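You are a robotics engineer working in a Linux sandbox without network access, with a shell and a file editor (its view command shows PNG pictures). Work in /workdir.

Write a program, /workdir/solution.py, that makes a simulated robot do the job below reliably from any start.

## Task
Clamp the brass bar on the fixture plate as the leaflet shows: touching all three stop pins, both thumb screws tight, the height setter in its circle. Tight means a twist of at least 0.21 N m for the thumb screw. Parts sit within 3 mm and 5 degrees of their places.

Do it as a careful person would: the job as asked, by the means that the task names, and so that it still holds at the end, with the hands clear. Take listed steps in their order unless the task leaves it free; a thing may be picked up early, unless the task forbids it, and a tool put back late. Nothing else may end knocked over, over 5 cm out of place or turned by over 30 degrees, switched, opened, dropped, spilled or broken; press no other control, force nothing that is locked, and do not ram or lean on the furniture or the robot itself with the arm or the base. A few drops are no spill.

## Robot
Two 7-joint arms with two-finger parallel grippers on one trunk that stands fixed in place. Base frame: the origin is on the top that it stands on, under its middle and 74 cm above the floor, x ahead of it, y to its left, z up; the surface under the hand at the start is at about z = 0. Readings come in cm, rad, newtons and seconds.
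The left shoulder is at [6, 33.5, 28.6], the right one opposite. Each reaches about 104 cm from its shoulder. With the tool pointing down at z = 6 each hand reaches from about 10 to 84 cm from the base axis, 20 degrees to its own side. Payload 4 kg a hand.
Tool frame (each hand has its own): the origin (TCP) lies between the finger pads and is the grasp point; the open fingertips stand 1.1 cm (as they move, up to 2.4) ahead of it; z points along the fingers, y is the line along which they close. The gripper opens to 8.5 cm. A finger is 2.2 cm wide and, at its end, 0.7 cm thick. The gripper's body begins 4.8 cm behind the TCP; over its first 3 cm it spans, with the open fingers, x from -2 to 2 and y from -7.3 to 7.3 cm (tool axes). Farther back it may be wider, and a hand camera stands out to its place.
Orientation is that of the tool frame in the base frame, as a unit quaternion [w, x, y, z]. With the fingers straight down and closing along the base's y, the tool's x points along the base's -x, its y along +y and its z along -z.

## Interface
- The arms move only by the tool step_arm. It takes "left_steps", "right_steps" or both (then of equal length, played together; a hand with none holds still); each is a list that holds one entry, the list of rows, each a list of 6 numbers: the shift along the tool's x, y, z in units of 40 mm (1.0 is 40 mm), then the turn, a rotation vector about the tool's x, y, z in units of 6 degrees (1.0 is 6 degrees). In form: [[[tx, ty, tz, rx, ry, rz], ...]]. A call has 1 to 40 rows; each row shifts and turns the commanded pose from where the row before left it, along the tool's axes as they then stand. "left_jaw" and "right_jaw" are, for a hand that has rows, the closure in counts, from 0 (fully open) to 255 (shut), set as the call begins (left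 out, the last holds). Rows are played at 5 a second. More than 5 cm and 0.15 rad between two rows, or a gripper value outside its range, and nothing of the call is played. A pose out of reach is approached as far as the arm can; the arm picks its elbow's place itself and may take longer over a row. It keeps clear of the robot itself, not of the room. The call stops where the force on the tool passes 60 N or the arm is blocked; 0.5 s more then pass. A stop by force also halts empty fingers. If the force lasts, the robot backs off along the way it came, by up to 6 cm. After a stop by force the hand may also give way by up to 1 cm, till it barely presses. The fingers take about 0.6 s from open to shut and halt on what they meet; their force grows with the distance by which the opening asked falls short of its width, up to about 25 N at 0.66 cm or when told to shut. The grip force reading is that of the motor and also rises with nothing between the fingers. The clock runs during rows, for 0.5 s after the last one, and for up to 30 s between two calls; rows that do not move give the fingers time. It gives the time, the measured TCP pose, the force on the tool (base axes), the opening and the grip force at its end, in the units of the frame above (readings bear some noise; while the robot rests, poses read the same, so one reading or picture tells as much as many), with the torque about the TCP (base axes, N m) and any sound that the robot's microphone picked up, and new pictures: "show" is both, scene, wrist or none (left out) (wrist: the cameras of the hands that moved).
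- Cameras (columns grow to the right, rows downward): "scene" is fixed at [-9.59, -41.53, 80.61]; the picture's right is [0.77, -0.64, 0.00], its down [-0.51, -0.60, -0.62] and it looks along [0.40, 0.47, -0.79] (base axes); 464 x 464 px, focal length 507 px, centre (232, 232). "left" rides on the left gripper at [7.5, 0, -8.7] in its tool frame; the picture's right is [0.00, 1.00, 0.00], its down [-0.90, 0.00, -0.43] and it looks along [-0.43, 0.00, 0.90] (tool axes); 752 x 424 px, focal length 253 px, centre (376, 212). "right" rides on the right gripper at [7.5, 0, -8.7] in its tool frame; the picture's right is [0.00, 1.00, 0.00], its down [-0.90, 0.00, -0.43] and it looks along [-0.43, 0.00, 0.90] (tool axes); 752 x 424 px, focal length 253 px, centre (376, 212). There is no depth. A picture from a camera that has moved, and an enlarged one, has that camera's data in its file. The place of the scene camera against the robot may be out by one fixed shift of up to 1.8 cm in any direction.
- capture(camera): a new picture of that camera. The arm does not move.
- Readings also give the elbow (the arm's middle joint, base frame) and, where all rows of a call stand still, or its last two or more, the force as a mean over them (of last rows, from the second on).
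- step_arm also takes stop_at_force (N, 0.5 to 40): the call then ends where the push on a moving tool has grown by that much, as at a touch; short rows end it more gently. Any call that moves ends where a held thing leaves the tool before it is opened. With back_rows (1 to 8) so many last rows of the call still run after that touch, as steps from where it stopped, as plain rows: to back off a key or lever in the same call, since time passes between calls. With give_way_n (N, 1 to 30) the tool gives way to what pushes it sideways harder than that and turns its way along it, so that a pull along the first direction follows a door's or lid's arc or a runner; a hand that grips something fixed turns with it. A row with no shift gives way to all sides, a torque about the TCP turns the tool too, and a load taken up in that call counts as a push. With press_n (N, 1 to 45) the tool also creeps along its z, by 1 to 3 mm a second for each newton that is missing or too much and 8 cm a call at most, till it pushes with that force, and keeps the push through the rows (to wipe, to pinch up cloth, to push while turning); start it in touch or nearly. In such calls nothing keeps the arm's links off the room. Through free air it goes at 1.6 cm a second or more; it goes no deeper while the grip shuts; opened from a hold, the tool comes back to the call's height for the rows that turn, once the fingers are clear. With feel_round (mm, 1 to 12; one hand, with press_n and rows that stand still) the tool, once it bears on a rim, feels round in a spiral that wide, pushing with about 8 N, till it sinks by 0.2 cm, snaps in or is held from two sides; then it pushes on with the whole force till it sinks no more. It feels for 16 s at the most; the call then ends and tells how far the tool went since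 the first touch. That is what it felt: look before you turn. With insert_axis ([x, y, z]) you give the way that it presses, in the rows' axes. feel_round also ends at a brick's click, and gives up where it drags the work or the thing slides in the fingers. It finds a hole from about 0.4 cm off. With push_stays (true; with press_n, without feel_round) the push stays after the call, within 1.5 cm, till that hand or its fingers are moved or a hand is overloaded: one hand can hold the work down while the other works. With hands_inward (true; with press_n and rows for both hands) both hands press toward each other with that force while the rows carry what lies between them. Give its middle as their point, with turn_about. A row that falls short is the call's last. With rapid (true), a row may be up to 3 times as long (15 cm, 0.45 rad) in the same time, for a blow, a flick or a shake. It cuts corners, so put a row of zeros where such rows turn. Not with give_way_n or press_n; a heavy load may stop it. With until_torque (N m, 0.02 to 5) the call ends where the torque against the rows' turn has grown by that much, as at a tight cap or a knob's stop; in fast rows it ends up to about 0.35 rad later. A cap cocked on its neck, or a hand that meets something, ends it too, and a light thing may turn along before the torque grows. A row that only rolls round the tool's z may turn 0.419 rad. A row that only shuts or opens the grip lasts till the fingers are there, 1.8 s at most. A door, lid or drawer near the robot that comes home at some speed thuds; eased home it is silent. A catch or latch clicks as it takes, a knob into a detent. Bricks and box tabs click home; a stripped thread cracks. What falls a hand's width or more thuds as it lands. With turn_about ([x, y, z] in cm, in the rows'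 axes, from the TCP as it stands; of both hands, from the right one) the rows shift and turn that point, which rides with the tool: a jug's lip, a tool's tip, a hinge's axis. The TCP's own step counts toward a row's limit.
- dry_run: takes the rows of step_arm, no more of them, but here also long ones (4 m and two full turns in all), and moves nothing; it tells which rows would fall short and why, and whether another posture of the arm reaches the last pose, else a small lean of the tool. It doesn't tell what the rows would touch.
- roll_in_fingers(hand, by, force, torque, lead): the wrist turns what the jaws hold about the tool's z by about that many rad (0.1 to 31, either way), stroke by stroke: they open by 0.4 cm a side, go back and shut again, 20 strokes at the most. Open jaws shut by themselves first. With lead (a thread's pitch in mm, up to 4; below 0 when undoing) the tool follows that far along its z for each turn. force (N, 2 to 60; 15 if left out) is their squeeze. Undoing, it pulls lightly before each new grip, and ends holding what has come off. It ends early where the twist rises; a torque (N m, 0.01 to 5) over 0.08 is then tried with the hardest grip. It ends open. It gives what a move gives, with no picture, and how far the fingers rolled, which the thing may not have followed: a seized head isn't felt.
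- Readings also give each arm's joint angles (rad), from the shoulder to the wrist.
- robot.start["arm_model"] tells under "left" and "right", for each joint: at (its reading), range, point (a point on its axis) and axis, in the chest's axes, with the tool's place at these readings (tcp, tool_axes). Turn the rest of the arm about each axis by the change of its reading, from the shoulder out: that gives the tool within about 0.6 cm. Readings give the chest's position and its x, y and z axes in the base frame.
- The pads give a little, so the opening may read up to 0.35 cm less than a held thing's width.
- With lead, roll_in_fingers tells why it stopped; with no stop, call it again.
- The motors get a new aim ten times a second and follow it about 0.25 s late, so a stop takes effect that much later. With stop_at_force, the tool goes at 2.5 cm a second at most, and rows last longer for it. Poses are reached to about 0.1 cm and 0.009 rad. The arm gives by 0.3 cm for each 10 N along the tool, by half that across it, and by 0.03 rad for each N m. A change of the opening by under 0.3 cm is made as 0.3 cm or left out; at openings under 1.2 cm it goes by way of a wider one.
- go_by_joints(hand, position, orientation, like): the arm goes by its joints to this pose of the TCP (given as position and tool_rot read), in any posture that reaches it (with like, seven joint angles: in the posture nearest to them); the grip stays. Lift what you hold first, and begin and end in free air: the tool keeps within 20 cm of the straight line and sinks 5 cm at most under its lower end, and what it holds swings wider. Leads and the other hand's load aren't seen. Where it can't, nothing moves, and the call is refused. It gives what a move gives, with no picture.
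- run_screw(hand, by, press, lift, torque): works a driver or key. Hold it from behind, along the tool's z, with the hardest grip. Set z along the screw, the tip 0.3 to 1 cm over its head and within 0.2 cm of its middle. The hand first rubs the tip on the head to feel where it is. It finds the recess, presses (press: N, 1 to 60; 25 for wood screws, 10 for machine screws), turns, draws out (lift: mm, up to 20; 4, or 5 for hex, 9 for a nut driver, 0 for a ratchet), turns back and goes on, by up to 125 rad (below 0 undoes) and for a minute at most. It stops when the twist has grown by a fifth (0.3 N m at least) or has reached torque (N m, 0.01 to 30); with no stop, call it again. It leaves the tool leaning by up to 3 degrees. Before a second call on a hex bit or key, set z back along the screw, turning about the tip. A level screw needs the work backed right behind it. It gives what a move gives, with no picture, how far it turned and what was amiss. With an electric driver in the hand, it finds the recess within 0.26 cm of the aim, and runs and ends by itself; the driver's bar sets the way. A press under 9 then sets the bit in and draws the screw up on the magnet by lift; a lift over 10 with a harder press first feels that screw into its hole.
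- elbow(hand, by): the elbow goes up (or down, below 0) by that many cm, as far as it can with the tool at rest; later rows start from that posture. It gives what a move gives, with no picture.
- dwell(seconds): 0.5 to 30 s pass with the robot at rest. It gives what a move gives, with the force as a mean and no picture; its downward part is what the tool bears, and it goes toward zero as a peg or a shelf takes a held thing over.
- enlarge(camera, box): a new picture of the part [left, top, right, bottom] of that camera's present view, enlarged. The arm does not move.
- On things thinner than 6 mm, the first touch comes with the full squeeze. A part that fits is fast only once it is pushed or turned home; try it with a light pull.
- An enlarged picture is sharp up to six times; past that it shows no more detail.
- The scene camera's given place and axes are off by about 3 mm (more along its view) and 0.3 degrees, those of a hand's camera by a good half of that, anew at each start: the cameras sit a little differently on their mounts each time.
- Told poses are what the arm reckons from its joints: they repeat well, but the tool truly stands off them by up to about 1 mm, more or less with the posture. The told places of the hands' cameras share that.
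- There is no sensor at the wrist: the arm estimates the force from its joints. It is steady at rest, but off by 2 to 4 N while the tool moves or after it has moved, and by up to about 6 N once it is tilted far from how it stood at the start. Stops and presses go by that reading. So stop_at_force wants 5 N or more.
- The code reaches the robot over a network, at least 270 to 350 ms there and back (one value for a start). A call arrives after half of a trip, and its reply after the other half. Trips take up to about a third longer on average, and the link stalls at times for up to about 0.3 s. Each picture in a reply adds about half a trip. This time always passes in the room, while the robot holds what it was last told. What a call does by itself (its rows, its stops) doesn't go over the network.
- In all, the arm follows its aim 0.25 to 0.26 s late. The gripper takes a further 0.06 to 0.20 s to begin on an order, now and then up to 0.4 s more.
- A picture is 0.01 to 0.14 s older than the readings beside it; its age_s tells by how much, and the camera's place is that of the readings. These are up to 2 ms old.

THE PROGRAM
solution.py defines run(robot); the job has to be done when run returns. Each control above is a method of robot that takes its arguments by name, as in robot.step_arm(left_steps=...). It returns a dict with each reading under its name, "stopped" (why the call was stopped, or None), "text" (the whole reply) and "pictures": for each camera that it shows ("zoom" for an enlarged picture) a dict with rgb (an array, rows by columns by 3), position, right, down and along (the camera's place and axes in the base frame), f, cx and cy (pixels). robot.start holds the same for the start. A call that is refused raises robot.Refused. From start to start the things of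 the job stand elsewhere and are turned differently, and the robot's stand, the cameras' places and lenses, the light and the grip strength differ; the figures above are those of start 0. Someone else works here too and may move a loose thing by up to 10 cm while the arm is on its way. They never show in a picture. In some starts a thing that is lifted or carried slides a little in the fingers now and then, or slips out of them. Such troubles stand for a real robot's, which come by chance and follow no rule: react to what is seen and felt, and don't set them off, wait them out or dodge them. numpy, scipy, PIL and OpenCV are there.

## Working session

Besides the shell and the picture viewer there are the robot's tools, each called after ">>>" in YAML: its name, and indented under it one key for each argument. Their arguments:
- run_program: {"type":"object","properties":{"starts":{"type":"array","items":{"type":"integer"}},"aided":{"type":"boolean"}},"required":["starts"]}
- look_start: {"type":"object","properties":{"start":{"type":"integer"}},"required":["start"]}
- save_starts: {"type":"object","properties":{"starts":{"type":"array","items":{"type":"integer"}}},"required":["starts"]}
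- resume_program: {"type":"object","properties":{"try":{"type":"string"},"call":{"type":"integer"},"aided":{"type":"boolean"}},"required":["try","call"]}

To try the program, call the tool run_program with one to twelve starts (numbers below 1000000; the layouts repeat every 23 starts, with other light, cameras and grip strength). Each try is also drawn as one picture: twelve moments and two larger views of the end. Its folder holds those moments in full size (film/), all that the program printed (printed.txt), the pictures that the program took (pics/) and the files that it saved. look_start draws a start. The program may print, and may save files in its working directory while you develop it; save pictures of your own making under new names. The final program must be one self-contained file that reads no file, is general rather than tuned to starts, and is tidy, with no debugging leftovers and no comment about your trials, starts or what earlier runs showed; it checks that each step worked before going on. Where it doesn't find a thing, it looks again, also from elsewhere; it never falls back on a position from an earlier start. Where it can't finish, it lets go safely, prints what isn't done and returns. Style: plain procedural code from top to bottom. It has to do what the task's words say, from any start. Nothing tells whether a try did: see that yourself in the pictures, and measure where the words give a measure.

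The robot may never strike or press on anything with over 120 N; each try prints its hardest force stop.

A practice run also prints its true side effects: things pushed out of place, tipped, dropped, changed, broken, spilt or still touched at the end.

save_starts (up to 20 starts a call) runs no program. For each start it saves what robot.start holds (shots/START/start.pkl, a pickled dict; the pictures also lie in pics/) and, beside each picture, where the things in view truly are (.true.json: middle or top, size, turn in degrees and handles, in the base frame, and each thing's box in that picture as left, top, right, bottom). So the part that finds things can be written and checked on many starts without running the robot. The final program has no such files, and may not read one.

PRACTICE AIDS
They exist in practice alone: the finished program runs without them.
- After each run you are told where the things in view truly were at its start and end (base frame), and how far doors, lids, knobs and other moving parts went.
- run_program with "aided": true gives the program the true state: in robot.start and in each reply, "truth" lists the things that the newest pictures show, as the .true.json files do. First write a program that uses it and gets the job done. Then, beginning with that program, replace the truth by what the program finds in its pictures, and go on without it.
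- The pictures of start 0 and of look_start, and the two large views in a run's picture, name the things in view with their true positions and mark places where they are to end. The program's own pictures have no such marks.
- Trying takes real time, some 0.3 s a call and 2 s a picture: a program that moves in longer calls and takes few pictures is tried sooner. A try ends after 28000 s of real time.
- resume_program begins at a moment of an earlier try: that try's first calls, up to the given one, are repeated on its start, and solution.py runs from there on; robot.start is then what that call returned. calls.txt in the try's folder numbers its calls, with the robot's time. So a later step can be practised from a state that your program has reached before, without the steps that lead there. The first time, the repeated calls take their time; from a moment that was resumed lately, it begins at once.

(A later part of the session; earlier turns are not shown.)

```bash
cd /workdir; cat src/10_geom.py src/20_motion.py src/30_see.py | grep -v '^ *note('
```

```text
# ---------------------------------------------------------------- poses and solids

def turn(vector):
    return Rotation.from_rotvec(vector).as_matrix()


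def frame(position=0, axes=np.eye(3)):
    pose = np.eye(4)
    pose[:3, :3] = axes
    pose[:3, 3] = position
    return pose


def shifted(pose, shift):
    pose = pose.copy()
    pose[..., :3, 3] += shift
    return pose


def carried(pose, points):
    """Points given in a pose's own axes, in the base frame."""
    return np.asarray(points, float) @ pose[:3, :3].T + pose[:3, 3]


def unit(vector):
    return vector / np.maximum(np.linalg.norm(vector, axis=-1, keepdims=True), 1e-9)


def heading(vector):
    return np.arctan2(vector[1], vector[0])


def angle_between(pose, other):
    return Rotation.from_matrix(pose[:3, :3].T @ other[:3, :3]).magnitude()


def hand_axes(yaw, tilt=0.0):
    """Fingers down with the camera toward yaw; tilt swings the fingers toward the camera's side."""
    return turn(yaw * UP) @ turn([0, -tilt, 0]) @ np.diag([1.0, -1.0, -1.0])


def box(pose, half):
    return pose, np.array(half, float), False


def rod(start, end, radius):
    start, end = np.array(start, float), np.array(end, float)
    z = unit(end - start)
    x = unit(np.cross(z, [0.6, 0.8, 0.01]))
    half = np.array([radius, radius, np.linalg.norm(end - start) / 2])
    return frame((start + end) / 2, np.stack([x, np.cross(z, x), z], 1)), half, True


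def part_solids(kind, pose):
    if kind in FLAT:
        return [box(pose, FLAT[kind])]
    return [(pose @ frame((low + high) / 2 * UP), np.array([r, r, (high - low) / 2]), True)
            for r, low, high, _ in ROUND[kind]]


def distance_to(solids, points, cap=12.0):
    """Signed distance from each point to the nearest solid, up to cap."""
    flat = points.reshape(-1, 3)
    nearest = np.full(len(flat), cap)
    middle, spread = (flat.max(0) + flat.min(0)) / 2, np.linalg.norm(np.ptp(flat, axis=0)) / 2
    for pose, half, is_round in nearby(solids, middle, spread + cap):
        local = np.abs((flat - pose[:3, 3]) @ pose[:3, :3])
        near = np.flatnonzero((local[:, 0] < half[0] + cap) & (local[:, 1] < half[1] + cap))
        over = local[near] - half
        if is_round:
            over = np.stack([np.hypot(local[near, 0], local[near, 1]) - half[0], over[:, 2]], 1)
        gap = np.linalg.norm(np.maximum(over, 0), axis=1) + np.minimum(over.max(1), 0)
        nearest[near] = np.minimum(nearest[near], gap)
    return nearest.reshape(points.shape[:-1])


def nearby(solids, point, within=12.0):
    return [solid for solid in solids
            if np.linalg.norm(np.maximum(np.abs((point - solid[0][:3, 3]) @ solid[0][:3, :3]) - solid[1], 0)) < within]


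def ray_depths(solids, eye, rays):
    """How far each ray from the eye runs before it meets a solid, in its own lengths."""
    nearest = np.full(len(rays), np.inf)
    for pose, half, is_round in solids:
        start, ray = (eye - pose[:3, 3]) @ pose[:3, :3], rays @ pose[:3, :3] + 1e-9
        ends = (half - 0.02 - start) / ray, (0.02 - half - start) / ray
        low, high = np.minimum(*ends).T, np.maximum(*ends).T
        enter, leave = np.maximum.reduce(low), np.minimum.reduce(high)
        if is_round:
            a, b = ray[:, 0] ** 2 + ray[:, 1] ** 2, ray[:, :2] @ start[:2]
            root = np.sqrt(np.maximum(b * b - a * (start[:2] @ start[:2] - (half[0] - 0.02) ** 2), 0))
            enter, leave = np.maximum(enter, (-b - root) / a), np.minimum(leave, (-b + root) / a)
        nearest = np.where((leave > np.maximum(enter, 0)) & (enter < nearest), enter, nearest)
    return nearest


def hidden(solids, points, eye):
    """Which of the points a solid hides from the eye."""
    return ray_depths(solids, eye, points - eye) < 1


# ---------------------------------------------------------------- the arms

def shoulder(hand):
    return np.array([6.0, 33.0 * SIDE[hand], 28.59])


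def other(hand):
    return 'left' if hand == 'right' else 'right'


def tool_pose(hand):
    w, x, y, z = S['now'][hand + '_tool_rot']
    return frame(S['now'][hand + '_position'], Rotation.from_quat([x, y, z, w]).as_matrix())


def joints(hand):
    return np.array(S['now'][hand + '_joint angles'], float)


def opening(hand):
    return float(S['now'][hand + '_opening'])


def tip_ahead(width):
    """How far the fingertips stand ahead of the TCP at this opening."""
    return np.sqrt(5.75 ** 2 - (width / 2 - 0.57) ** 2) - 3.3


def euler(order, *angles):
    return Rotation.from_euler(order, np.stack(angles, -1).reshape(-1, len(order))).as_matrix()


def forward(hand, q):
    """Elbows, wrists and tool poses for rows of joint angles."""
    s, q = SIDE[hand], np.atleast_2d(q)
    upper = euler('ZY', -s * q[:, 0], q[:, 1])
    fore = upper @ euler('ZY', s * q[:, 2], q[:, 3])
    elbow = shoulder(hand) + UPPER_ARM * upper[:, :, 2]
    wrist = elbow + FOREARM * fore[:, :, 2]
    tool = np.tile(np.eye(4), (len(q), 1, 1))
    tool[:, :3, :3] = fore @ euler('ZYZ', s * q[:, 4], q[:, 5], s * q[:, 6]) * [-1, -1, 1]
    tool[:, :3, 3] = wrist + WRIST_TO_TCP * tool[:, :3, 2]
    return elbow, wrist, tool


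def posture(hand, poses, like=None):
    """Joint angles, elbow up, for a stack of tool poses, and which of them the arm can take."""
    s = SIDE[hand]
    reach = poses[:, :3, 3] - WRIST_TO_TCP * poses[:, :3, 2] - shoulder(hand)
    cosine = ((reach ** 2).sum(1) - UPPER_ARM ** 2 - FOREARM ** 2) / (2 * UPPER_ARM * FOREARM)
    bend = np.arccos(np.clip(cosine, -1, 1))
    lean = (np.arctan2(np.hypot(reach[:, 0], reach[:, 1]), reach[:, 2])
            - np.arctan2(FOREARM * np.sin(bend), UPPER_ARM + FOREARM * np.cos(bend)))
    swing = np.arctan2(reach[:, 1], reach[:, 0])
    rest = euler('ZY', swing, lean + bend).transpose(0, 2, 1) @ poses[:, :3, :3] * [-1, -1, 1]
    roll = s * np.arctan2(rest[:, 1, 2], rest[:, 0, 2])
    pitch = np.arccos(np.clip(rest[:, 2, 2], -1, 1))
    spin = s * np.arctan2(rest[:, 2, 1], -rest[:, 2, 0])
    flip = np.cos(roll - (0 if like is None else like[..., 4])) < 0
    roll, spin = [(angle + PI * flip + PI) % (2 * PI) - PI for angle in (roll, spin)]
    q = np.stack([-s * swing, lean, 0 * lean, bend, roll, np.where(flip, -pitch, pitch), spin], 1)
    return q, ((q > JOINT_LOW) & (q < JOINT_HIGH)).all(1) & (pitch > 0.15)


def hand_spheres(width):
    """The hand as spheres in the tool frame: points on the fingers, then the bulk with a margin."""
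    tip = tip_ahead(width)
    outline = [(0, 0), (0.7, 0), (1.35, 0.7), (1.35, 1.5), (1.35, 2.5), (1.35, 3.6), (0, 1), (0, 2.2)]
    spheres = []
    for s in (-1, 1):
        spheres += [(x, s * (width / 2 + out), tip - back, 0.0)
                    for out, back in outline for x in (-1.1, -0.55, 0, 0.55, 1.1)]
        spheres += [(0, s * (width / 2 + 1.2), tip - 5.0, 2.0), (0, s * (width / 2 + 1.8), tip - 7.0, 2.4),
                    (0, s * (4.7 + 0.1 * width), -7.5, 2.5), (0, s * 1.5, -7.0, 2.6),
                    (5.5, s * 2.5, -15.5, 4.2)]
    spheres += [(0, 0, -11.5, 4.8), (-3.8, 0, -10.2, 2.7), (-3.8, 0, -12.5, 2.7), (8.3, 0, -10.2, 3.5)]
    spheres += [(0, 0, z, 5.8) for z in (-16, -21, -26, -31)]
    return np.array(spheres)


def hand_solids(pose, width):
    """The fingers and their links as boxes, for what they hide from the camera."""
    tip = tip_ahead(width)
    solids = [box(pose @ frame([0, 0, -7.0]), (2.3, 7.0, 2.0))]
    for s in (-1, 1):
        solids += [box(pose @ frame([0, s * (width / 2 + 0.8), tip - 1.85]), (1.25, 0.7, 2.0)),
                   box(pose @ frame([0, s * (width / 2 + 1.3), tip - 4.6]), (1.7, 1.3, 1.1)),
                   box(pose @ frame([0, s * (width / 4 + 2.4), tip - 6.6]), (2.1, 2.4, 1.5))]
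    return solids


def arm_solids(hand, q=None):
    elbow, wrist, tool = [item[0] for item in forward(hand, joints(hand) if q is None else q)]
    return [rod(shoulder(hand), elbow + 5 * unit(elbow - shoulder(hand)), 6.0), rod(elbow, wrist, 6.0),
            box(tool @ frame([2.5, 0, -20.5]), (8.5, 7.5, 15.5))] + hand_solids(tool, opening(hand))


def robot_solids():
    """The columns that carry the arms and the camera mast between them."""
    return ([rod([6, 33 * s, 0], [6, 33 * s, 33], 4.9) for s in (-1, 1)]
            + [rod([0, 0, 0], [0, 0, 8.6], 5.2), rod([-1, 0, 0], [-1, 0, 110], 2.6),
               box(frame([-4, 0, 9.65]), (11.3, 2.9, 1.05))])


def bench_solids(skip=()):
    """Everything on the bench, the table top aside."""
    solids = robot_solids() + [solid for group in S['fixed'].values() for solid in group]
    for part in S['parts']:
        if part is not S['held'] and not any(part is item for item in skip):
            solids += part_solids(part['kind'], part['pose'])
    return solids


def top_of(solid):
    return solid[0][2, 3] + np.abs(solid[0][2, :3]) @ solid[1]


def above_plate(skip=()):
    return [solid for solid in bench_solids(skip) if top_of(solid) > PLATE_TOP + 0.1]


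def clearance(hand, q, width, solids, load=None, floor=0.0):
    """The least gap, for each row of joint angles, between arm, hand and load and the room."""
    elbow, wrist, tool = forward(hand, q)
    spheres = hand_spheres(width)
    if load is not None:
        spheres = np.vstack([spheres, load])
    points = spheres[:, :3] @ tool[:, :3, :3].transpose(0, 2, 1) + tool[:, None, :3, 3]
    links = [shoulder(hand) + f * (elbow - shoulder(hand)) for f in (0.45, 0.65, 0.85, 1.0)]
    links += [elbow + f * (wrist - elbow) for f in (0.25, 0.5, 0.75)]
    points = np.concatenate([points, np.stack(links, 1)], 1)
    radii = np.concatenate([spheres[:, 3], np.full(len(links), 7.0)])
    fine = radii == 0
    to_floor = (points[..., 2] - radii - floor - 0.1) * np.where(fine, 15, 1)
    return np.minimum.reduce([distance_to(solids, points[:, fine], 3.0).min(1), to_floor.min(1),
                              (distance_to(solids, points[:, ~fine], 10.0) - radii[~fine]).min(1)])


def load_spheres(kind, grip):
    """A part in the fingers as spheres in the tool frame."""
    spheres = []
    for pose, half, is_round in part_solids(kind, grip):
        corners = [(0, 0, z) for z in (-1, 1)] if is_round else [(x, y, 0) for x in (-1, 0, 1) for y in (-1, 1)]
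        spheres += [(*point, half[0] if is_round else half[2]) for point in carried(pose, corners * half)]
    return np.array(spheres)


def held_spheres():
    return None if S['held'] is None else load_spheres(S['held']['kind'], S['grip'])


# ---------------------------------------------------------------- moving

def command(name, **arguments):
    """Give the robot an order and keep its readings; tells whether it took the order."""
    try:
        S['now'] = getattr(S['robot'], name)(**arguments)
    except S['robot'].Refused:
        return False
    return True


def set_jaw(hand, width):
    """Open the fingers to this width; 0 shuts them with their full force."""
    counts = 255 if width == 0 else int(np.clip((8.51 - width) / 0.0335, 0, 255))
    command('step_arm', **{hand + '_steps': [[[0.0] * 6]], hand + '_jaw': counts})


def slide(hand, goal, step=2.0, **options):
    """Move the tool straight to a pose; tells whether it got there."""
    start = tool_pose(hand)
    shift = goal[:3, 3] - start[:3, 3]
    rotation = Rotation.from_matrix(start[:3, :3].T @ goal[:3, :3]).as_rotvec()
    count = int(np.clip(np.ceil(max(np.linalg.norm(shift) / step, np.linalg.norm(rotation) / 0.08)), 1, 40))
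    rows = [[*map(float, shift @ start[:3, :3] @ turn(rotation * i / count) / count / 4.0),
             *map(float, np.degrees(rotation) / count / 6.0)] for i in range(count)]
    command('step_arm', **{hand + '_steps': [rows]}, **options)
    return not S['now']['stopped'] and np.linalg.norm(tool_pose(hand)[:3, 3] - goal[:3, 3]) < 0.4


def rest_pose(hand):
    if hand == 'left':
        return frame([30, 50, 36], hand_axes(0))
    return frame([33, np.clip(S['bench'][0][1] + 9, -52, -39), 38], hand_axes(0))


def posture_at(hand, pose):
    return posture(hand, pose[None])[0][0]


def way_points(hand, start, goal, detours):
    """Postures that a swing may pass: raised ones, some over the open bench, and scattered ones."""
    between = np.array([start + f * (goal - start) for f in (0, 0.33, 0.5, 0.67, 1)])
    nodes = [posture_at(hand, rest_pose(hand))]
    for lift in (8, 18):
        q, possible = posture(hand, shifted(forward(hand, between)[2], lift * UP), between)
        nodes += list(q[possible])
    for x, y in ((32, 14), (36, 34)):
        home = posture_at(hand, frame([x, y * SIDE[hand], 27], hand_axes(0)))
        nodes += [np.append(home[:6], spin) for spin in between[::2, 6]]
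    if detours:
        q = np.linspace(start, goal, 400) + np.random.default_rng(0).normal(0, 0.3, (400, 7)) * [1, 1, 0, 1, 1, 1, 1]
        tools = forward(hand, q)[2]
        q = q[((q > JOINT_LOW) & (q < JOINT_HIGH)).all(1) & (np.abs(q[:, 5]) > 0.2)
              & (np.abs(tools[:, 2, 3] - 24) < 16) & (tools[:, 2, 2] < -0.3)]
        nodes += list(q[::len(q) // detours + 1])
    return nodes


def route(hand, start, goal, width, solids, load, detours=0):
    """Postures that lead from one posture to another by clear, direct swings, or None."""
    nodes = [start, goal] + way_points(hand, start, goal, detours)
    gaps = np.minimum(clearance(hand, np.array(nodes), width, solids, load), 1.5)

    def is_clear(a, b):
        q = np.linspace(nodes[a], nodes[b], int(np.abs(nodes[b] - nodes[a]).max() / 0.05) + 8)
        needed = min([1.5] + [gaps[i] - 0.15 for i in (a, b) if i < 2])
        return clearance(hand, q, width, solids, load).min() >= needed

    queue, reached = [(0.0, [0])], set()
    while queue:
        queue.sort(reverse=True)
        cost, path = queue.pop()
        if path[-1] in reached or (len(path) > 1 and not is_clear(*path[-2:])):
            continue
        if path[-1] == 1:
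            return [nodes[i] for i in path[1:]]
        reached.add(path[-1])
        queue += [(cost + 1.2 + np.abs(node - nodes[path[-1]]).max(), path + [i])
                  for i, node in enumerate(nodes) if i not in reached and (i == 1 or gaps[i] == 1.5)]
    return None if detours else route(hand, start, goal, width, solids, load, 45)


def hop(hand, node, halvings=4):
    """Swing straight to a posture, in halves if the swing is wide or refused; tells whether it got there."""
    poses = forward(hand, np.linspace(joints(hand), node, 15))[2]
    track = poses[:, :3, 3]
    astray = np.linalg.norm(track - np.linspace(track[0], track[-1], 15), axis=1).max()
    if astray < 16 and track[:, 2].min() > track[[0, -1], 2].min() - 2.5:
        x, y, z, w = map(float, Rotation.from_matrix(poses[-1, :3, :3]).as_quat())
        if command('go_by_joints', hand=hand, position=[*map(float, track[-1])],
                   orientation=[w, x, y, z], like=[*map(float, node)]):
            return not S['now']['stopped'] and np.abs(joints(hand) - node).max() < 0.35
    return halvings > 0 and hop(hand, (joints(hand) + node) / 2, halvings - 1) and hop(hand, node, halvings - 1)


def back_off(hand, solids):
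    """Draw the tool a little way back, in the direction that leaves it the most room."""
    tool = tool_pose(hand)
    inward = unit(np.array([35, 10 * SIDE[hand], 35]) - tool[:3, 3])
    poses = np.array([shifted(tool, 6 * way) for way in (UP, -tool[:3, 2], inward, unit(inward + UP))])
    q, possible = posture(hand, poses, joints(hand))
    gaps = np.where(possible, clearance(hand, q, opening(hand), solids, held_spheres()), -np.inf)
    if gaps.max() > 0:
        slide(hand, poses[gaps.argmax()], 1.0, stop_at_force=15)


def swing_to(hand, goal):
    """Bring the tool to a pose in free air, by the joints; tells whether it got there."""
    q, possible = posture(hand, goal[None])
    solids = bench_solids() + arm_solids(other(hand))
    for _ in range(3 * possible[0]):
        if np.abs(joints(hand) - q[0]).max() < 0.02:
            return True
        path = route(hand, joints(hand), q[0], opening(hand), solids, held_spheres())
        if path is None:
            back_off(hand, solids)
        elif all(hop(hand, node) for node in path):
            return np.linalg.norm(tool_pose(hand)[:3, 3] - goal[:3, 3]) < 0.5
        elif S['now']['stopped']:
            return False
    return False


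def go_to(hand, goal):
    """Swing one hand to a pose once the other one is out of the way."""
    idle = other(hand)
    if np.linalg.norm(tool_pose(idle)[:3, 3] - rest_pose(idle)[:3, 3]) > 2:
        swing_to(idle, rest_pose(idle))
    return swing_to(hand, goal)


# ---------------------------------------------------------------- pictures

def nominal_mount():
    """The hand camera in the tool frame: x to the picture's right, y down it, z along the view."""
    return frame(CAMERA_IN_TOOL, np.array([[0, -0.9026, -0.4305], [1, 0, 0], [0, -0.4305, 0.9026]]))


def camera(view):
    return view['tool'] @ S['mount'][view['hand']]


def as_view(hand, picture):
    tool = tool_pose(hand)
    return {'hand': hand, 'tool': tool, 'rgb': np.ascontiguousarray(picture['rgb'], np.uint8),
            'f': float(picture['f']), 'centre': np.array([picture['cx'], picture['cy']], float),
            'screens': hand_solids(tool, opening(hand)) + arm_solids(other(hand))}


def wide_view(hand):
    return as_view(hand, S['robot'].capture(camera=hand)['pictures'][hand])


def bare_view(hand):
    """A hand camera's place and lens, with no new picture."""
    return as_view(hand, S['robot'].start['pictures'][hand])


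def close_view(hand, points, margin):
    """An enlarged picture that takes in these points and a margin (cm) round them."""
    lens = bare_view(hand)
    whole = np.array(lens['rgb'].shape[1::-1])
    spots = pixels(lens, np.vstack([np.array(points) + margin * side * camera(lens)[:3, axis]
                                    for side in (-1, 1) for axis in (0, 1)]))
    size = np.clip(np.ptp(spots, axis=0) / whole, 0.2, 1).max() * whole
    corner = np.clip((spots.min(0) + spots.max(0) - size) / 2, 0, whole - size)
    reply = S['robot'].enlarge(camera=hand, box=[int(v) for v in (*corner, *(corner + size))])
    return as_view(hand, reply['pictures']['zoom'])


def pixels(view, points):
    pose = camera(view)
    local = (points - pose[:3, 3]) @ pose[:3, :3]
    return view['centre'] + view['f'] * local[..., :2] / np.maximum(local[..., 2:], 0.01)


def in_picture(view, spots, border=2):
    return ((spots > border) & (spots < np.array(view['rgb'].shape[1::-1]) - border)).all(-1)


def shades(view, spots):
    """Log colours at a grid of picture spots, the bench top being neutral."""
    spots = np.clip(spots - 0.5, -5, 5000).astype(np.float32)
    colours = cv2.remap(view['rgb'], spots, None, cv2.INTER_LINEAR, borderMode=cv2.BORDER_REPLICATE)
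    return np.log(colours + np.float32(6)) - S['white'][view['hand']]


def balance_white(hand, views):
    """The commonest colour in a hand's pictures is that of the bench top."""
    colours = np.concatenate([view['rgb'][:230:4, 150:600:4].reshape(-1, 3)
                              for view in views if view['hand'] == hand])
    colours = np.log(colours + 6.0)
    tints = colours - colours[:, 1:2]
    common = np.median(tints, 0)
    for _ in range(3):
        alike = np.abs(tints - common).max(1) < 0.06
        common = np.median(tints[alike], 0)
    S['white'][hand] = (common + np.median(colours[alike, 1])).astype(np.float32)


def ramp(value, low, high):
    return np.clip((value - low) / (high - low), 0, 1)


def likeness(colour, shade):
    """From 0 to 1, how much log colours look like the named colour."""
    warm, cold = shade[..., 0] - shade[..., 1], shade[..., 2] - shade[..., 1]
    if colour == 'red':
        return ramp(warm + np.minimum(cold, 0), 0.17, 0.55)
    if colour == 'blue':
        return ramp(cold - warm, 0.25, 0.65)
    if colour == 'yellow':
        return ramp(-cold - warm, 0.17, 0.34) * ramp(warm, -0.05, 0.05)
    if colour == 'ochre':
        return ramp(-cold - warm, 0.35, 0.6) * ramp(warm, -0.05, 0.05)
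    if colour == 'green':
        return ramp(-warm, 0.06, 0.25) * ramp(-cold, 0.0, 0.12)
    if colour == 'wood':
        return ramp(warm, 0.1, 0.18) * ramp(-cold, 0.15, 0.25) * ramp(-cold - warm, 0.3, 0.2)
    neutral = ramp(np.maximum(np.abs(warm), np.abs(cold)), 0.3, 0.15)
    return neutral * ramp(shade[..., 1], -0.35, -0.75) if colour == 'black' else neutral


def map_grid(low, high, cell):
    return np.stack(np.meshgrid(*[np.arange(a, b, cell) for a, b in zip(low, high)], indexing='ij'), -1)


def tall_solids():
    return robot_solids() + S['fixed'].get('leaflet', []) + S['fixed'].get('walls', [])


def overhead(views, grid, height, feature):
    """Lay each picture on a level plane and average a feature of it over the pictures."""
    points = np.dstack([grid, np.full(grid.shape[:2], height)])
    coarse = points[::3, ::3]
    total, count = 0, np.zeros(grid.shape[:2], np.float32)
    for view in views:
        spots = pixels(view, points)
        seen = in_picture(view, spots[::3, ::3], 4)
        if not seen.any():
            continue
        eye = camera(view)[:3, 3]
        below = eye + (coarse[seen] - eye) * eye[2] / max(eye[2] - height, 0.1)
        seen[seen] = ~hidden(view['screens'] + tall_solids(), below, eye)
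        seen = ndimage.binary_erosion(seen, border_value=1).repeat(3, 0).repeat(3, 1)
        seen = seen[:grid.shape[0], :grid.shape[1]]
        total = total + np.atleast_3d(feature(shades(view, spots))) * seen[..., None]
        count += seen
    return total / np.maximum(count, 1)[..., None], count
```

```bash
cd /workdir; cat src/40_fit.py src/50_survey.py | grep -v '^ *note('
```

```text
# ---------------------------------------------------------------- fitting shapes to edges

def circle(centre, radius, colour, angles=None):
    """Edge samples round a level circle: points, tangents, a point on the inner side, colours."""
    if angles is None:
        angles = np.arange(0, 2 * PI, PI / 14)
    out = np.stack([np.cos(angles), np.sin(angles), 0 * angles], 1)
    return centre + radius * out, np.cross(UP, out), centre + 0 * out, [colour] * len(out)


def line(start, end, inner, colour, spacing):
    count = max(2, int(np.linalg.norm(end - start) / spacing))
    points = start + np.outer((np.arange(count) + 0.5) / count, end - start)
    return points, unit(end - start) + 0 * points, inner + 0 * points, [colour] * count


def outline(kind, eye, up):
    """The edges of a shape that face an eye, a flat part's lowest ones aside; all in the shape's own axes."""
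    pieces = []
    if kind == 'plate':
        pieces = [circle(np.array([x, y, FLAT[kind][2]]), r, colour) for x, y, r, colour in RINGS]
    elif kind in FLAT:
        half = np.array(FLAT[kind]) - (0.04 if kind == 'strap' else 0)
        upper_face = up * (np.abs(up) == np.abs(up).max())
        for axis in range(3):
            for a, b in ((-1, -1), (-1, 1), (1, -1), (1, 1)):
                middle = np.roll([0, a, b], axis) * half
                along = np.roll([1, 0, 0], axis) * half
                if (np.sign(middle) * (eye - middle) > 0).any() and middle @ upper_face >= 0:
                    pieces.append(line(middle - along, middle + along, 0.6 * middle, COLOUR[kind], 0.25))
        if kind == 'strap' and abs(unit(eye)[2]) > 0.3:
            face = np.sign(eye[2]) * (half[2] - 0.08)
            pieces += [circle(np.array([x, 0, face]), 0.46, 'steel') for x in STRAP_HOLES]
    else:
        aside = np.hypot(eye[0], eye[1])
        for r, low, high, colour in ROUND[kind]:
            inner = (low + high) / 2 * UP
            spread = np.arccos(min(r / max(aside, 1e-6), 1))
            for angle in heading(eye) + np.array([-spread, spread]):
                rim = r * np.array([np.cos(angle), np.sin(angle), 0])
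                if aside > 2 * r:
                    pieces.append(line(rim + low * UP, rim + high * UP, inner, colour, 0.13))
            angles = np.arange(-PI, PI, 0.15 / r)
            for z, faces_eye in ((low, eye[2] < low), (high, eye[2] > high)):
                kept = angles[faces_eye | (np.abs(angles) < spread)]
                points, tangents, _, colours = circle(z * UP, r - 0.03, colour, kept + heading(eye))
                pieces.append((points, tangents, inner + 0 * points, colours))
    return [np.concatenate(column) for column in zip(*pieces)]


def visible_edges(kind, pose, view, screens):
    """The edge samples of a shape that a picture can show, in the shape's own axes."""
    eye = camera(view)[:3, 3]
    edges = outline(kind, (eye - pose[:3, 3]) @ pose[:3, :3], pose[2, :3])
    points = carried(pose, edges[0])
    shown = in_picture(view, pixels(view, points), 4)
    own = [] if kind in FLAT else part_solids(kind, pose)
    shown &= ~hidden(nearby(screens, pose[:3, 3]) + own + view['screens'], points + 0.05 * unit(eye - points), eye)
    return [column[shown] for column in edges]


def edge_misses(edges, pose, view, reach):
    """Look across each edge sample for the picture's edge, up to reach (cm) either way.

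    Gives the samples' places, the direction across each, the miss along it (cm), how strong
    the edge found is, and how strong an edge lies on the sample itself.
    """
    lens = camera(view)
    points, inner = carried(pose, edges[0]), carried(pose, edges[2])
    spots = pixels(view, points)
    along = unit(pixels(view, points + 0.01 * edges[1] @ pose[:3, :3].T) - spots)
    normal = along[:, ::-1] * [1, -1]
    normal *= np.where((normal * (spots - pixels(view, inner))).sum(1) < 0, -1, 1)[:, None]
    scale = view['f'] / np.maximum((points - lens[:3, 3]) @ lens[:3, 2], 1)
    step = np.maximum(reach * scale / 10, 0.4)
    gap = int(np.clip(np.round(max(1.3, 0.035 * scale.mean()) / step.mean()), 1, 5))
    offsets = np.arange(-10 - gap, 11 + gap)
    profile = shades(view, spots[:, None] + (step[:, None] * offsets)[..., None] * normal[:, None])
    alike = np.zeros(profile.shape[:2])
    for colour in set(edges[3]):
        alike[edges[3] == colour] = likeness(colour, profile[edges[3] == colour])
    change = np.linalg.norm(profile[:, 2 * gap:] - profile[:, :-2 * gap], axis=2)
    strength = change / (change + 0.35) * (0.15 + 0.85 * alike[:, :-2 * gap]) * (1 - 0.4 * alike[:, 2 * gap:])
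    favoured = strength * np.exp(-(np.arange(-10, 11) / 11) ** 2)
    rows, best = np.arange(len(points)), favoured.argmax(1)
    window = np.clip(best[:, None] + np.arange(-gap - 1, gap + 2), 0, 20)
    peak = change[rows[:, None], window] ** 3 + 1e-9
    miss = ((peak * window).sum(1) / peak.sum(1) - 10) * step / scale
    slant = (normal * (spots - view['centre'])).sum(1) / view['f']
    across = np.column_stack([normal, -slant]) @ lens[:3, :3].T
    return points, across, miss, strength[rows, best], strength[:, 9:12].max(1)


def edge_weights(miss, strength, reach):
    noise = 0.012 + 0.15 * reach
    weights = strength / (1 + (miss / (0.02 + 0.4 * reach)) ** 2) ** 2
    return weights * min(1.0, 60 / len(miss)) / noise ** 2


def motion_rows(points, across, centre, axes):
    """How the edges move with a shift along, and a turn about, each of the axes at a centre."""
    return np.hstack([across @ axes, np.cross(points - centre, across) @ axes])


def nudged(pose, change, centre, axes):
    rotation = turn(axes @ change[3:])
    return frame(centre + axes @ change[:3] + rotation @ (pose[:3, 3] - centre), rotation @ pose[:3, :3])


def fit(kind, pose, views, doubt, reaches, screens=(), axes=np.eye(3), pivot=None):
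    """Move a shape onto the pictures' edges; gives the pose and how well it then agrees (0 to 1).

    doubt is how far the first pose may be off: shifts along the axes, then turns about them.
    """
    pivot = pose[:3, 3] if pivot is None else pivot
    stiffness = np.diag(1 / np.square(doubt))
    moved = np.zeros(6)
    for reach in reaches:
        if reach == reaches[0] or reach == reaches[len(reaches) // 2]:
            seen = [(view, visible_edges(kind, pose, view, screens)) for view in views]
            seen = [(view, edges) for view, edges in seen if len(edges[0]) >= 12]
        if not seen:
            return pose, 0.0
        matrix, pull, agreement = stiffness.copy(), -stiffness @ moved, []
        for view, edges in seen:
            points, across, miss, strength, here = edge_misses(edges, pose, view, reach)
            rows = motion_rows(points, across, pivot + axes @ moved[:3], axes)
            weights = edge_weights(miss, strength, reach)
            matrix += rows.T @ (rows * weights[:, None])
            pull += rows.T @ (weights * miss)
            agreement.append(here)
        change = np.linalg.solve(matrix, pull)
        pose = nudged(pose, change, pivot + axes @ moved[:3], axes)
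        moved += change
    return pose, float(np.concatenate(agreement).mean())


def calibrate(views):
    """Fit the plate, and each camera's place on its hand, to the rings in many pictures."""
    doubt = np.array([1, 1, 1e-3, 1e-4, 1e-4, 0.1] + 2 * [0.15, 0.15, 0.15, 0.003, 0.003, 0.003])
    moved = np.zeros(18)
    seen = [(view, visible_edges('plate', S['plate'], view, above_plate())) for view in views]
    for reach in (0.4, 0.3, 0.2, 0.15, 0.1, 0.1):
        matrix = np.diag(doubt ** -2)
        pull = -matrix @ moved
        for view, edges in seen:
            if len(edges[0]) < 60:
                continue
            points, across, miss, strength, _ = edge_misses(edges, S['plate'], view, reach)
            lens, first = camera(view), 6 if view['hand'] == 'left' else 12
            rows = np.zeros((len(miss), 18))
            rows[:, :6] = motion_rows(points, across, S['plate'][:3, 3], np.eye(3))
            rows[:, first:first + 6] = -motion_rows(points, across, lens[:3, 3], lens[:3, :3])
            weights = edge_weights(miss, strength, reach) * 0.1 * min(view['f'] / 500, 1) ** 2
            matrix += rows.T @ (rows * weights[:, None])
            pull += rows.T @ (weights * miss)
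        change = np.linalg.solve(matrix, pull)
        moved += change
        S['plate'] = nudged(S['plate'], change[:6], S['plate'][:3, 3], np.eye(3))
        for hand, part in (('left', change[6:12]), ('right', change[12:])):
            S['mount'][hand] = S['mount'][hand] @ frame(part[:3], turn(part[3:]))
    S['fixed']['plate'] = part_solids('plate', S['plate'])


# ---------------------------------------------------------------- finding things

def match(layers, template, yaws):
    """Slide and turn a template of points (x, y, layer) over maps; best score and yaw by cell."""
    best, best_yaw = -np.inf, 0.0
    for yaw in yaws:
        maps = layers(yaw)
        steps = np.round(np.array(template)[:, :2] @ turn(yaw * UP)[:2, :2].T / CELL).astype(int)
        pad = np.abs(steps).max()
        rows, columns = maps[0].shape
        maps = [np.pad(layer.astype(np.float32), pad) for layer in maps]
        total = sum(maps[point[2]][pad + i:pad + i + rows, pad + j:pad + j + columns]
                    for (i, j), point in zip(steps, template)) / len(template)
        best_yaw = np.where(total > best, yaw, best_yaw)
        best = np.maximum(best, total)
    return best, best_yaw


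def peaks(score, apart, least, most):
    """Cells of the highest scores that lie apart."""
    score, found = score.copy(), []
    reach = int(apart / CELL)
    while len(found) < most and score.max() > least:
        i, j = np.unravel_index(score.argmax(), score.shape)
        found.append((i, j))
        score[max(i - reach, 0):i + reach + 1, max(j - reach, 0):j + reach + 1] = -np.inf
    return found


def rim_points(half, inset, layer, end_layer=None):
    x, y = half[0] - inset, half[1] - inset
    sides = [(u, s * y, layer) for u in np.linspace(-x, x, int(2 * x) + 2)[1:-1] for s in (-1, 1)]
    return sides + [(s * x, v, layer if end_layer is None else end_layer)
                    for v in np.linspace(-y, y, int(2 * y) + 3)[1:-1] for s in (-1, 1)]


def find_block(kind, layer, grid, middle):
    """The pose of the rectangle of this kind that a map of its colour shows best, and its score."""
    template = rim_points(FLAT[kind], 0.5, 0) + rim_points(FLAT[kind], -0.5, 1)
    score, yaw = match(lambda _: [layer, 1 - layer], template, np.radians(np.arange(-90, 90, 6)))
    cell = np.unravel_index(score.argmax(), score.shape)
    return frame([*grid[cell], middle], turn(yaw[cell] * UP)), score[cell]


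def measure_room(views):
    """Find the walls, the bench's rear edge and the leaflet: all are warmer in tint than the top."""
    grid = map_grid((-20, -90), (85, 70), CELL)
    S['fixed'] = {}
    tint, count = overhead(views, grid, 0, lambda shade: shade[..., 0] - shade[..., 2])
    tint, xs, ys = np.where(count > 0, tint[..., 0], 1.0), grid[:, 0, 0], grid[0, :, 1]
    off_x = np.percentile(tint[:, (ys > -50) & (ys < 50)], 15, axis=1) > 0.05
    off_y = np.percentile(tint[(xs > 12) & (xs < 58)], 25, axis=0) > 0.05
    warm = ramp(tint, 0.03, 0.09)
    front, rear = xs[off_x & (xs > 50)].min(initial=85), xs[off_x & (xs < 0)].max(initial=-20)
    right = ys[off_y & (ys < -45)].max(initial=-90)
    template = [(x, y, int(x < 0)) for y in np.arange(-20.5, 21, 1.0) for x in (-0.6, 0.6)]
    template += [(x, s * y, int(y > 21)) for s in (-1, 1) for x in (0.4, 0.8, 1.2, 1.6) for y in (20.4, 22.2)]
    score, yaw = match(lambda _: [warm, 1 - warm], template, np.radians(np.arange(-20, 20.5, 1)))
    score[(xs < 30) | (xs > front - 10)] = 0
    score[:, ys > 40] = 0
    cell = np.unravel_index(score.argmax(), score.shape)
    foot = frame([*grid[cell], 0], turn(yaw[cell] * UP))
    S['fixed'] = {
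        'walls': [box(frame([front + 49.5, 0, 0]), (50, 300, 300)), box(frame([0, right - 49.5, 0]), (300, 50, 300))],
        'leaflet': [box(foot @ frame([0, 0, 0], turn([0, 0.46, 0])) @ frame([6.8, 0, 15]), (7, 21.5, 15.5)),
                    box(foot @ frame([9.7, 0, 0]), (10, 21.5, 1))]}
    S['bench'] = np.array([rear + 0.5, right + 1]), np.array([front - 1, 70])


def find_fixtures(views):
    """Find the plate by its rings, then the wooden tray and rack; tells whether the plate was seen."""
    grid = map_grid(*S['bench'], CELL)
    colours = ['red', 'blue', 'yellow', 'wood', 'black']
    maps = overhead(views, grid, PLATE_TOP, lambda shade: np.dstack([likeness(c, shade) for c in colours]))[0]
    layers = [ndimage.gaussian_filter(maps[..., i], 0.4 / CELL) * 2 for i in range(3)] + [maps[..., 4]]
    template = [(x, y, colours.index(colour)) for x, y, _, colour in RINGS if colour in colours]
    template += [(x, y, 3) for x in (-4, 4) for y in (-9, 9)]
    score, yaw = match(lambda _: layers, template, np.radians(np.arange(-180, 180, 4)))
    cell = np.unravel_index(score.argmax(), score.shape)
    plate = frame([*grid[cell], PLATE_TOP / 2], turn(yaw[cell] * UP))
    S['plate'], agreement = fit('plate', plate, nearest_views(views, plate[:3, 3], 6),
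                                (1, 1, 0.02, 1e-4, 1e-4, 0.1), (0.6, 0.4, 0.3, 0.2, 0.15))
    if agreement < 0.2:
        return False
    calibrate(views)
    S['bench'][1][1] = min(70, S['plate'][1, 3] + 57)
    S['fixed']['next place'] = [box(frame([50, S['bench'][1][1] + 50 + beyond, 0]), (100, 50, height))
                                for beyond, height in ((0, 5), (5, 27))]
    wood = maps[..., 3]
    for kind in ('tray', 'rack'):
        if kind == 'rack':
            wood = overhead(views, grid, 2 * FLAT[kind][2], lambda shade: likeness('wood', shade))[0][..., 0]
            wood[distance_to(S['fixed'].get('tray', []), np.dstack([grid, 0 * wood])) < 4] = 0
        pose, score = find_block(kind, wood, grid, FLAT[kind][2])
        if score > 0.65:
            pose = fit(kind, pose, nearest_views(views, pose[:3, 3], 4), (1, 1, 0.01, 1e-4, 1e-4, 0.1),
                       (0.7, 0.5, 0.3, 0.2))[0]
            S['fixed'][kind] = part_solids(kind, pose)
    return True


def nearest_views(views, point, most):
    """The pictures that show a point largest."""
    showing = [view for view in views if in_picture(view, pixels(view, point), 12)
               and not hidden(view['screens'] + tall_solids(), point[None], camera(view)[:3, 3])[0]]
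    return sorted(showing, key=lambda view: np.linalg.norm(camera(view)[:3, 3] - point) / view['f'])[:most]
```

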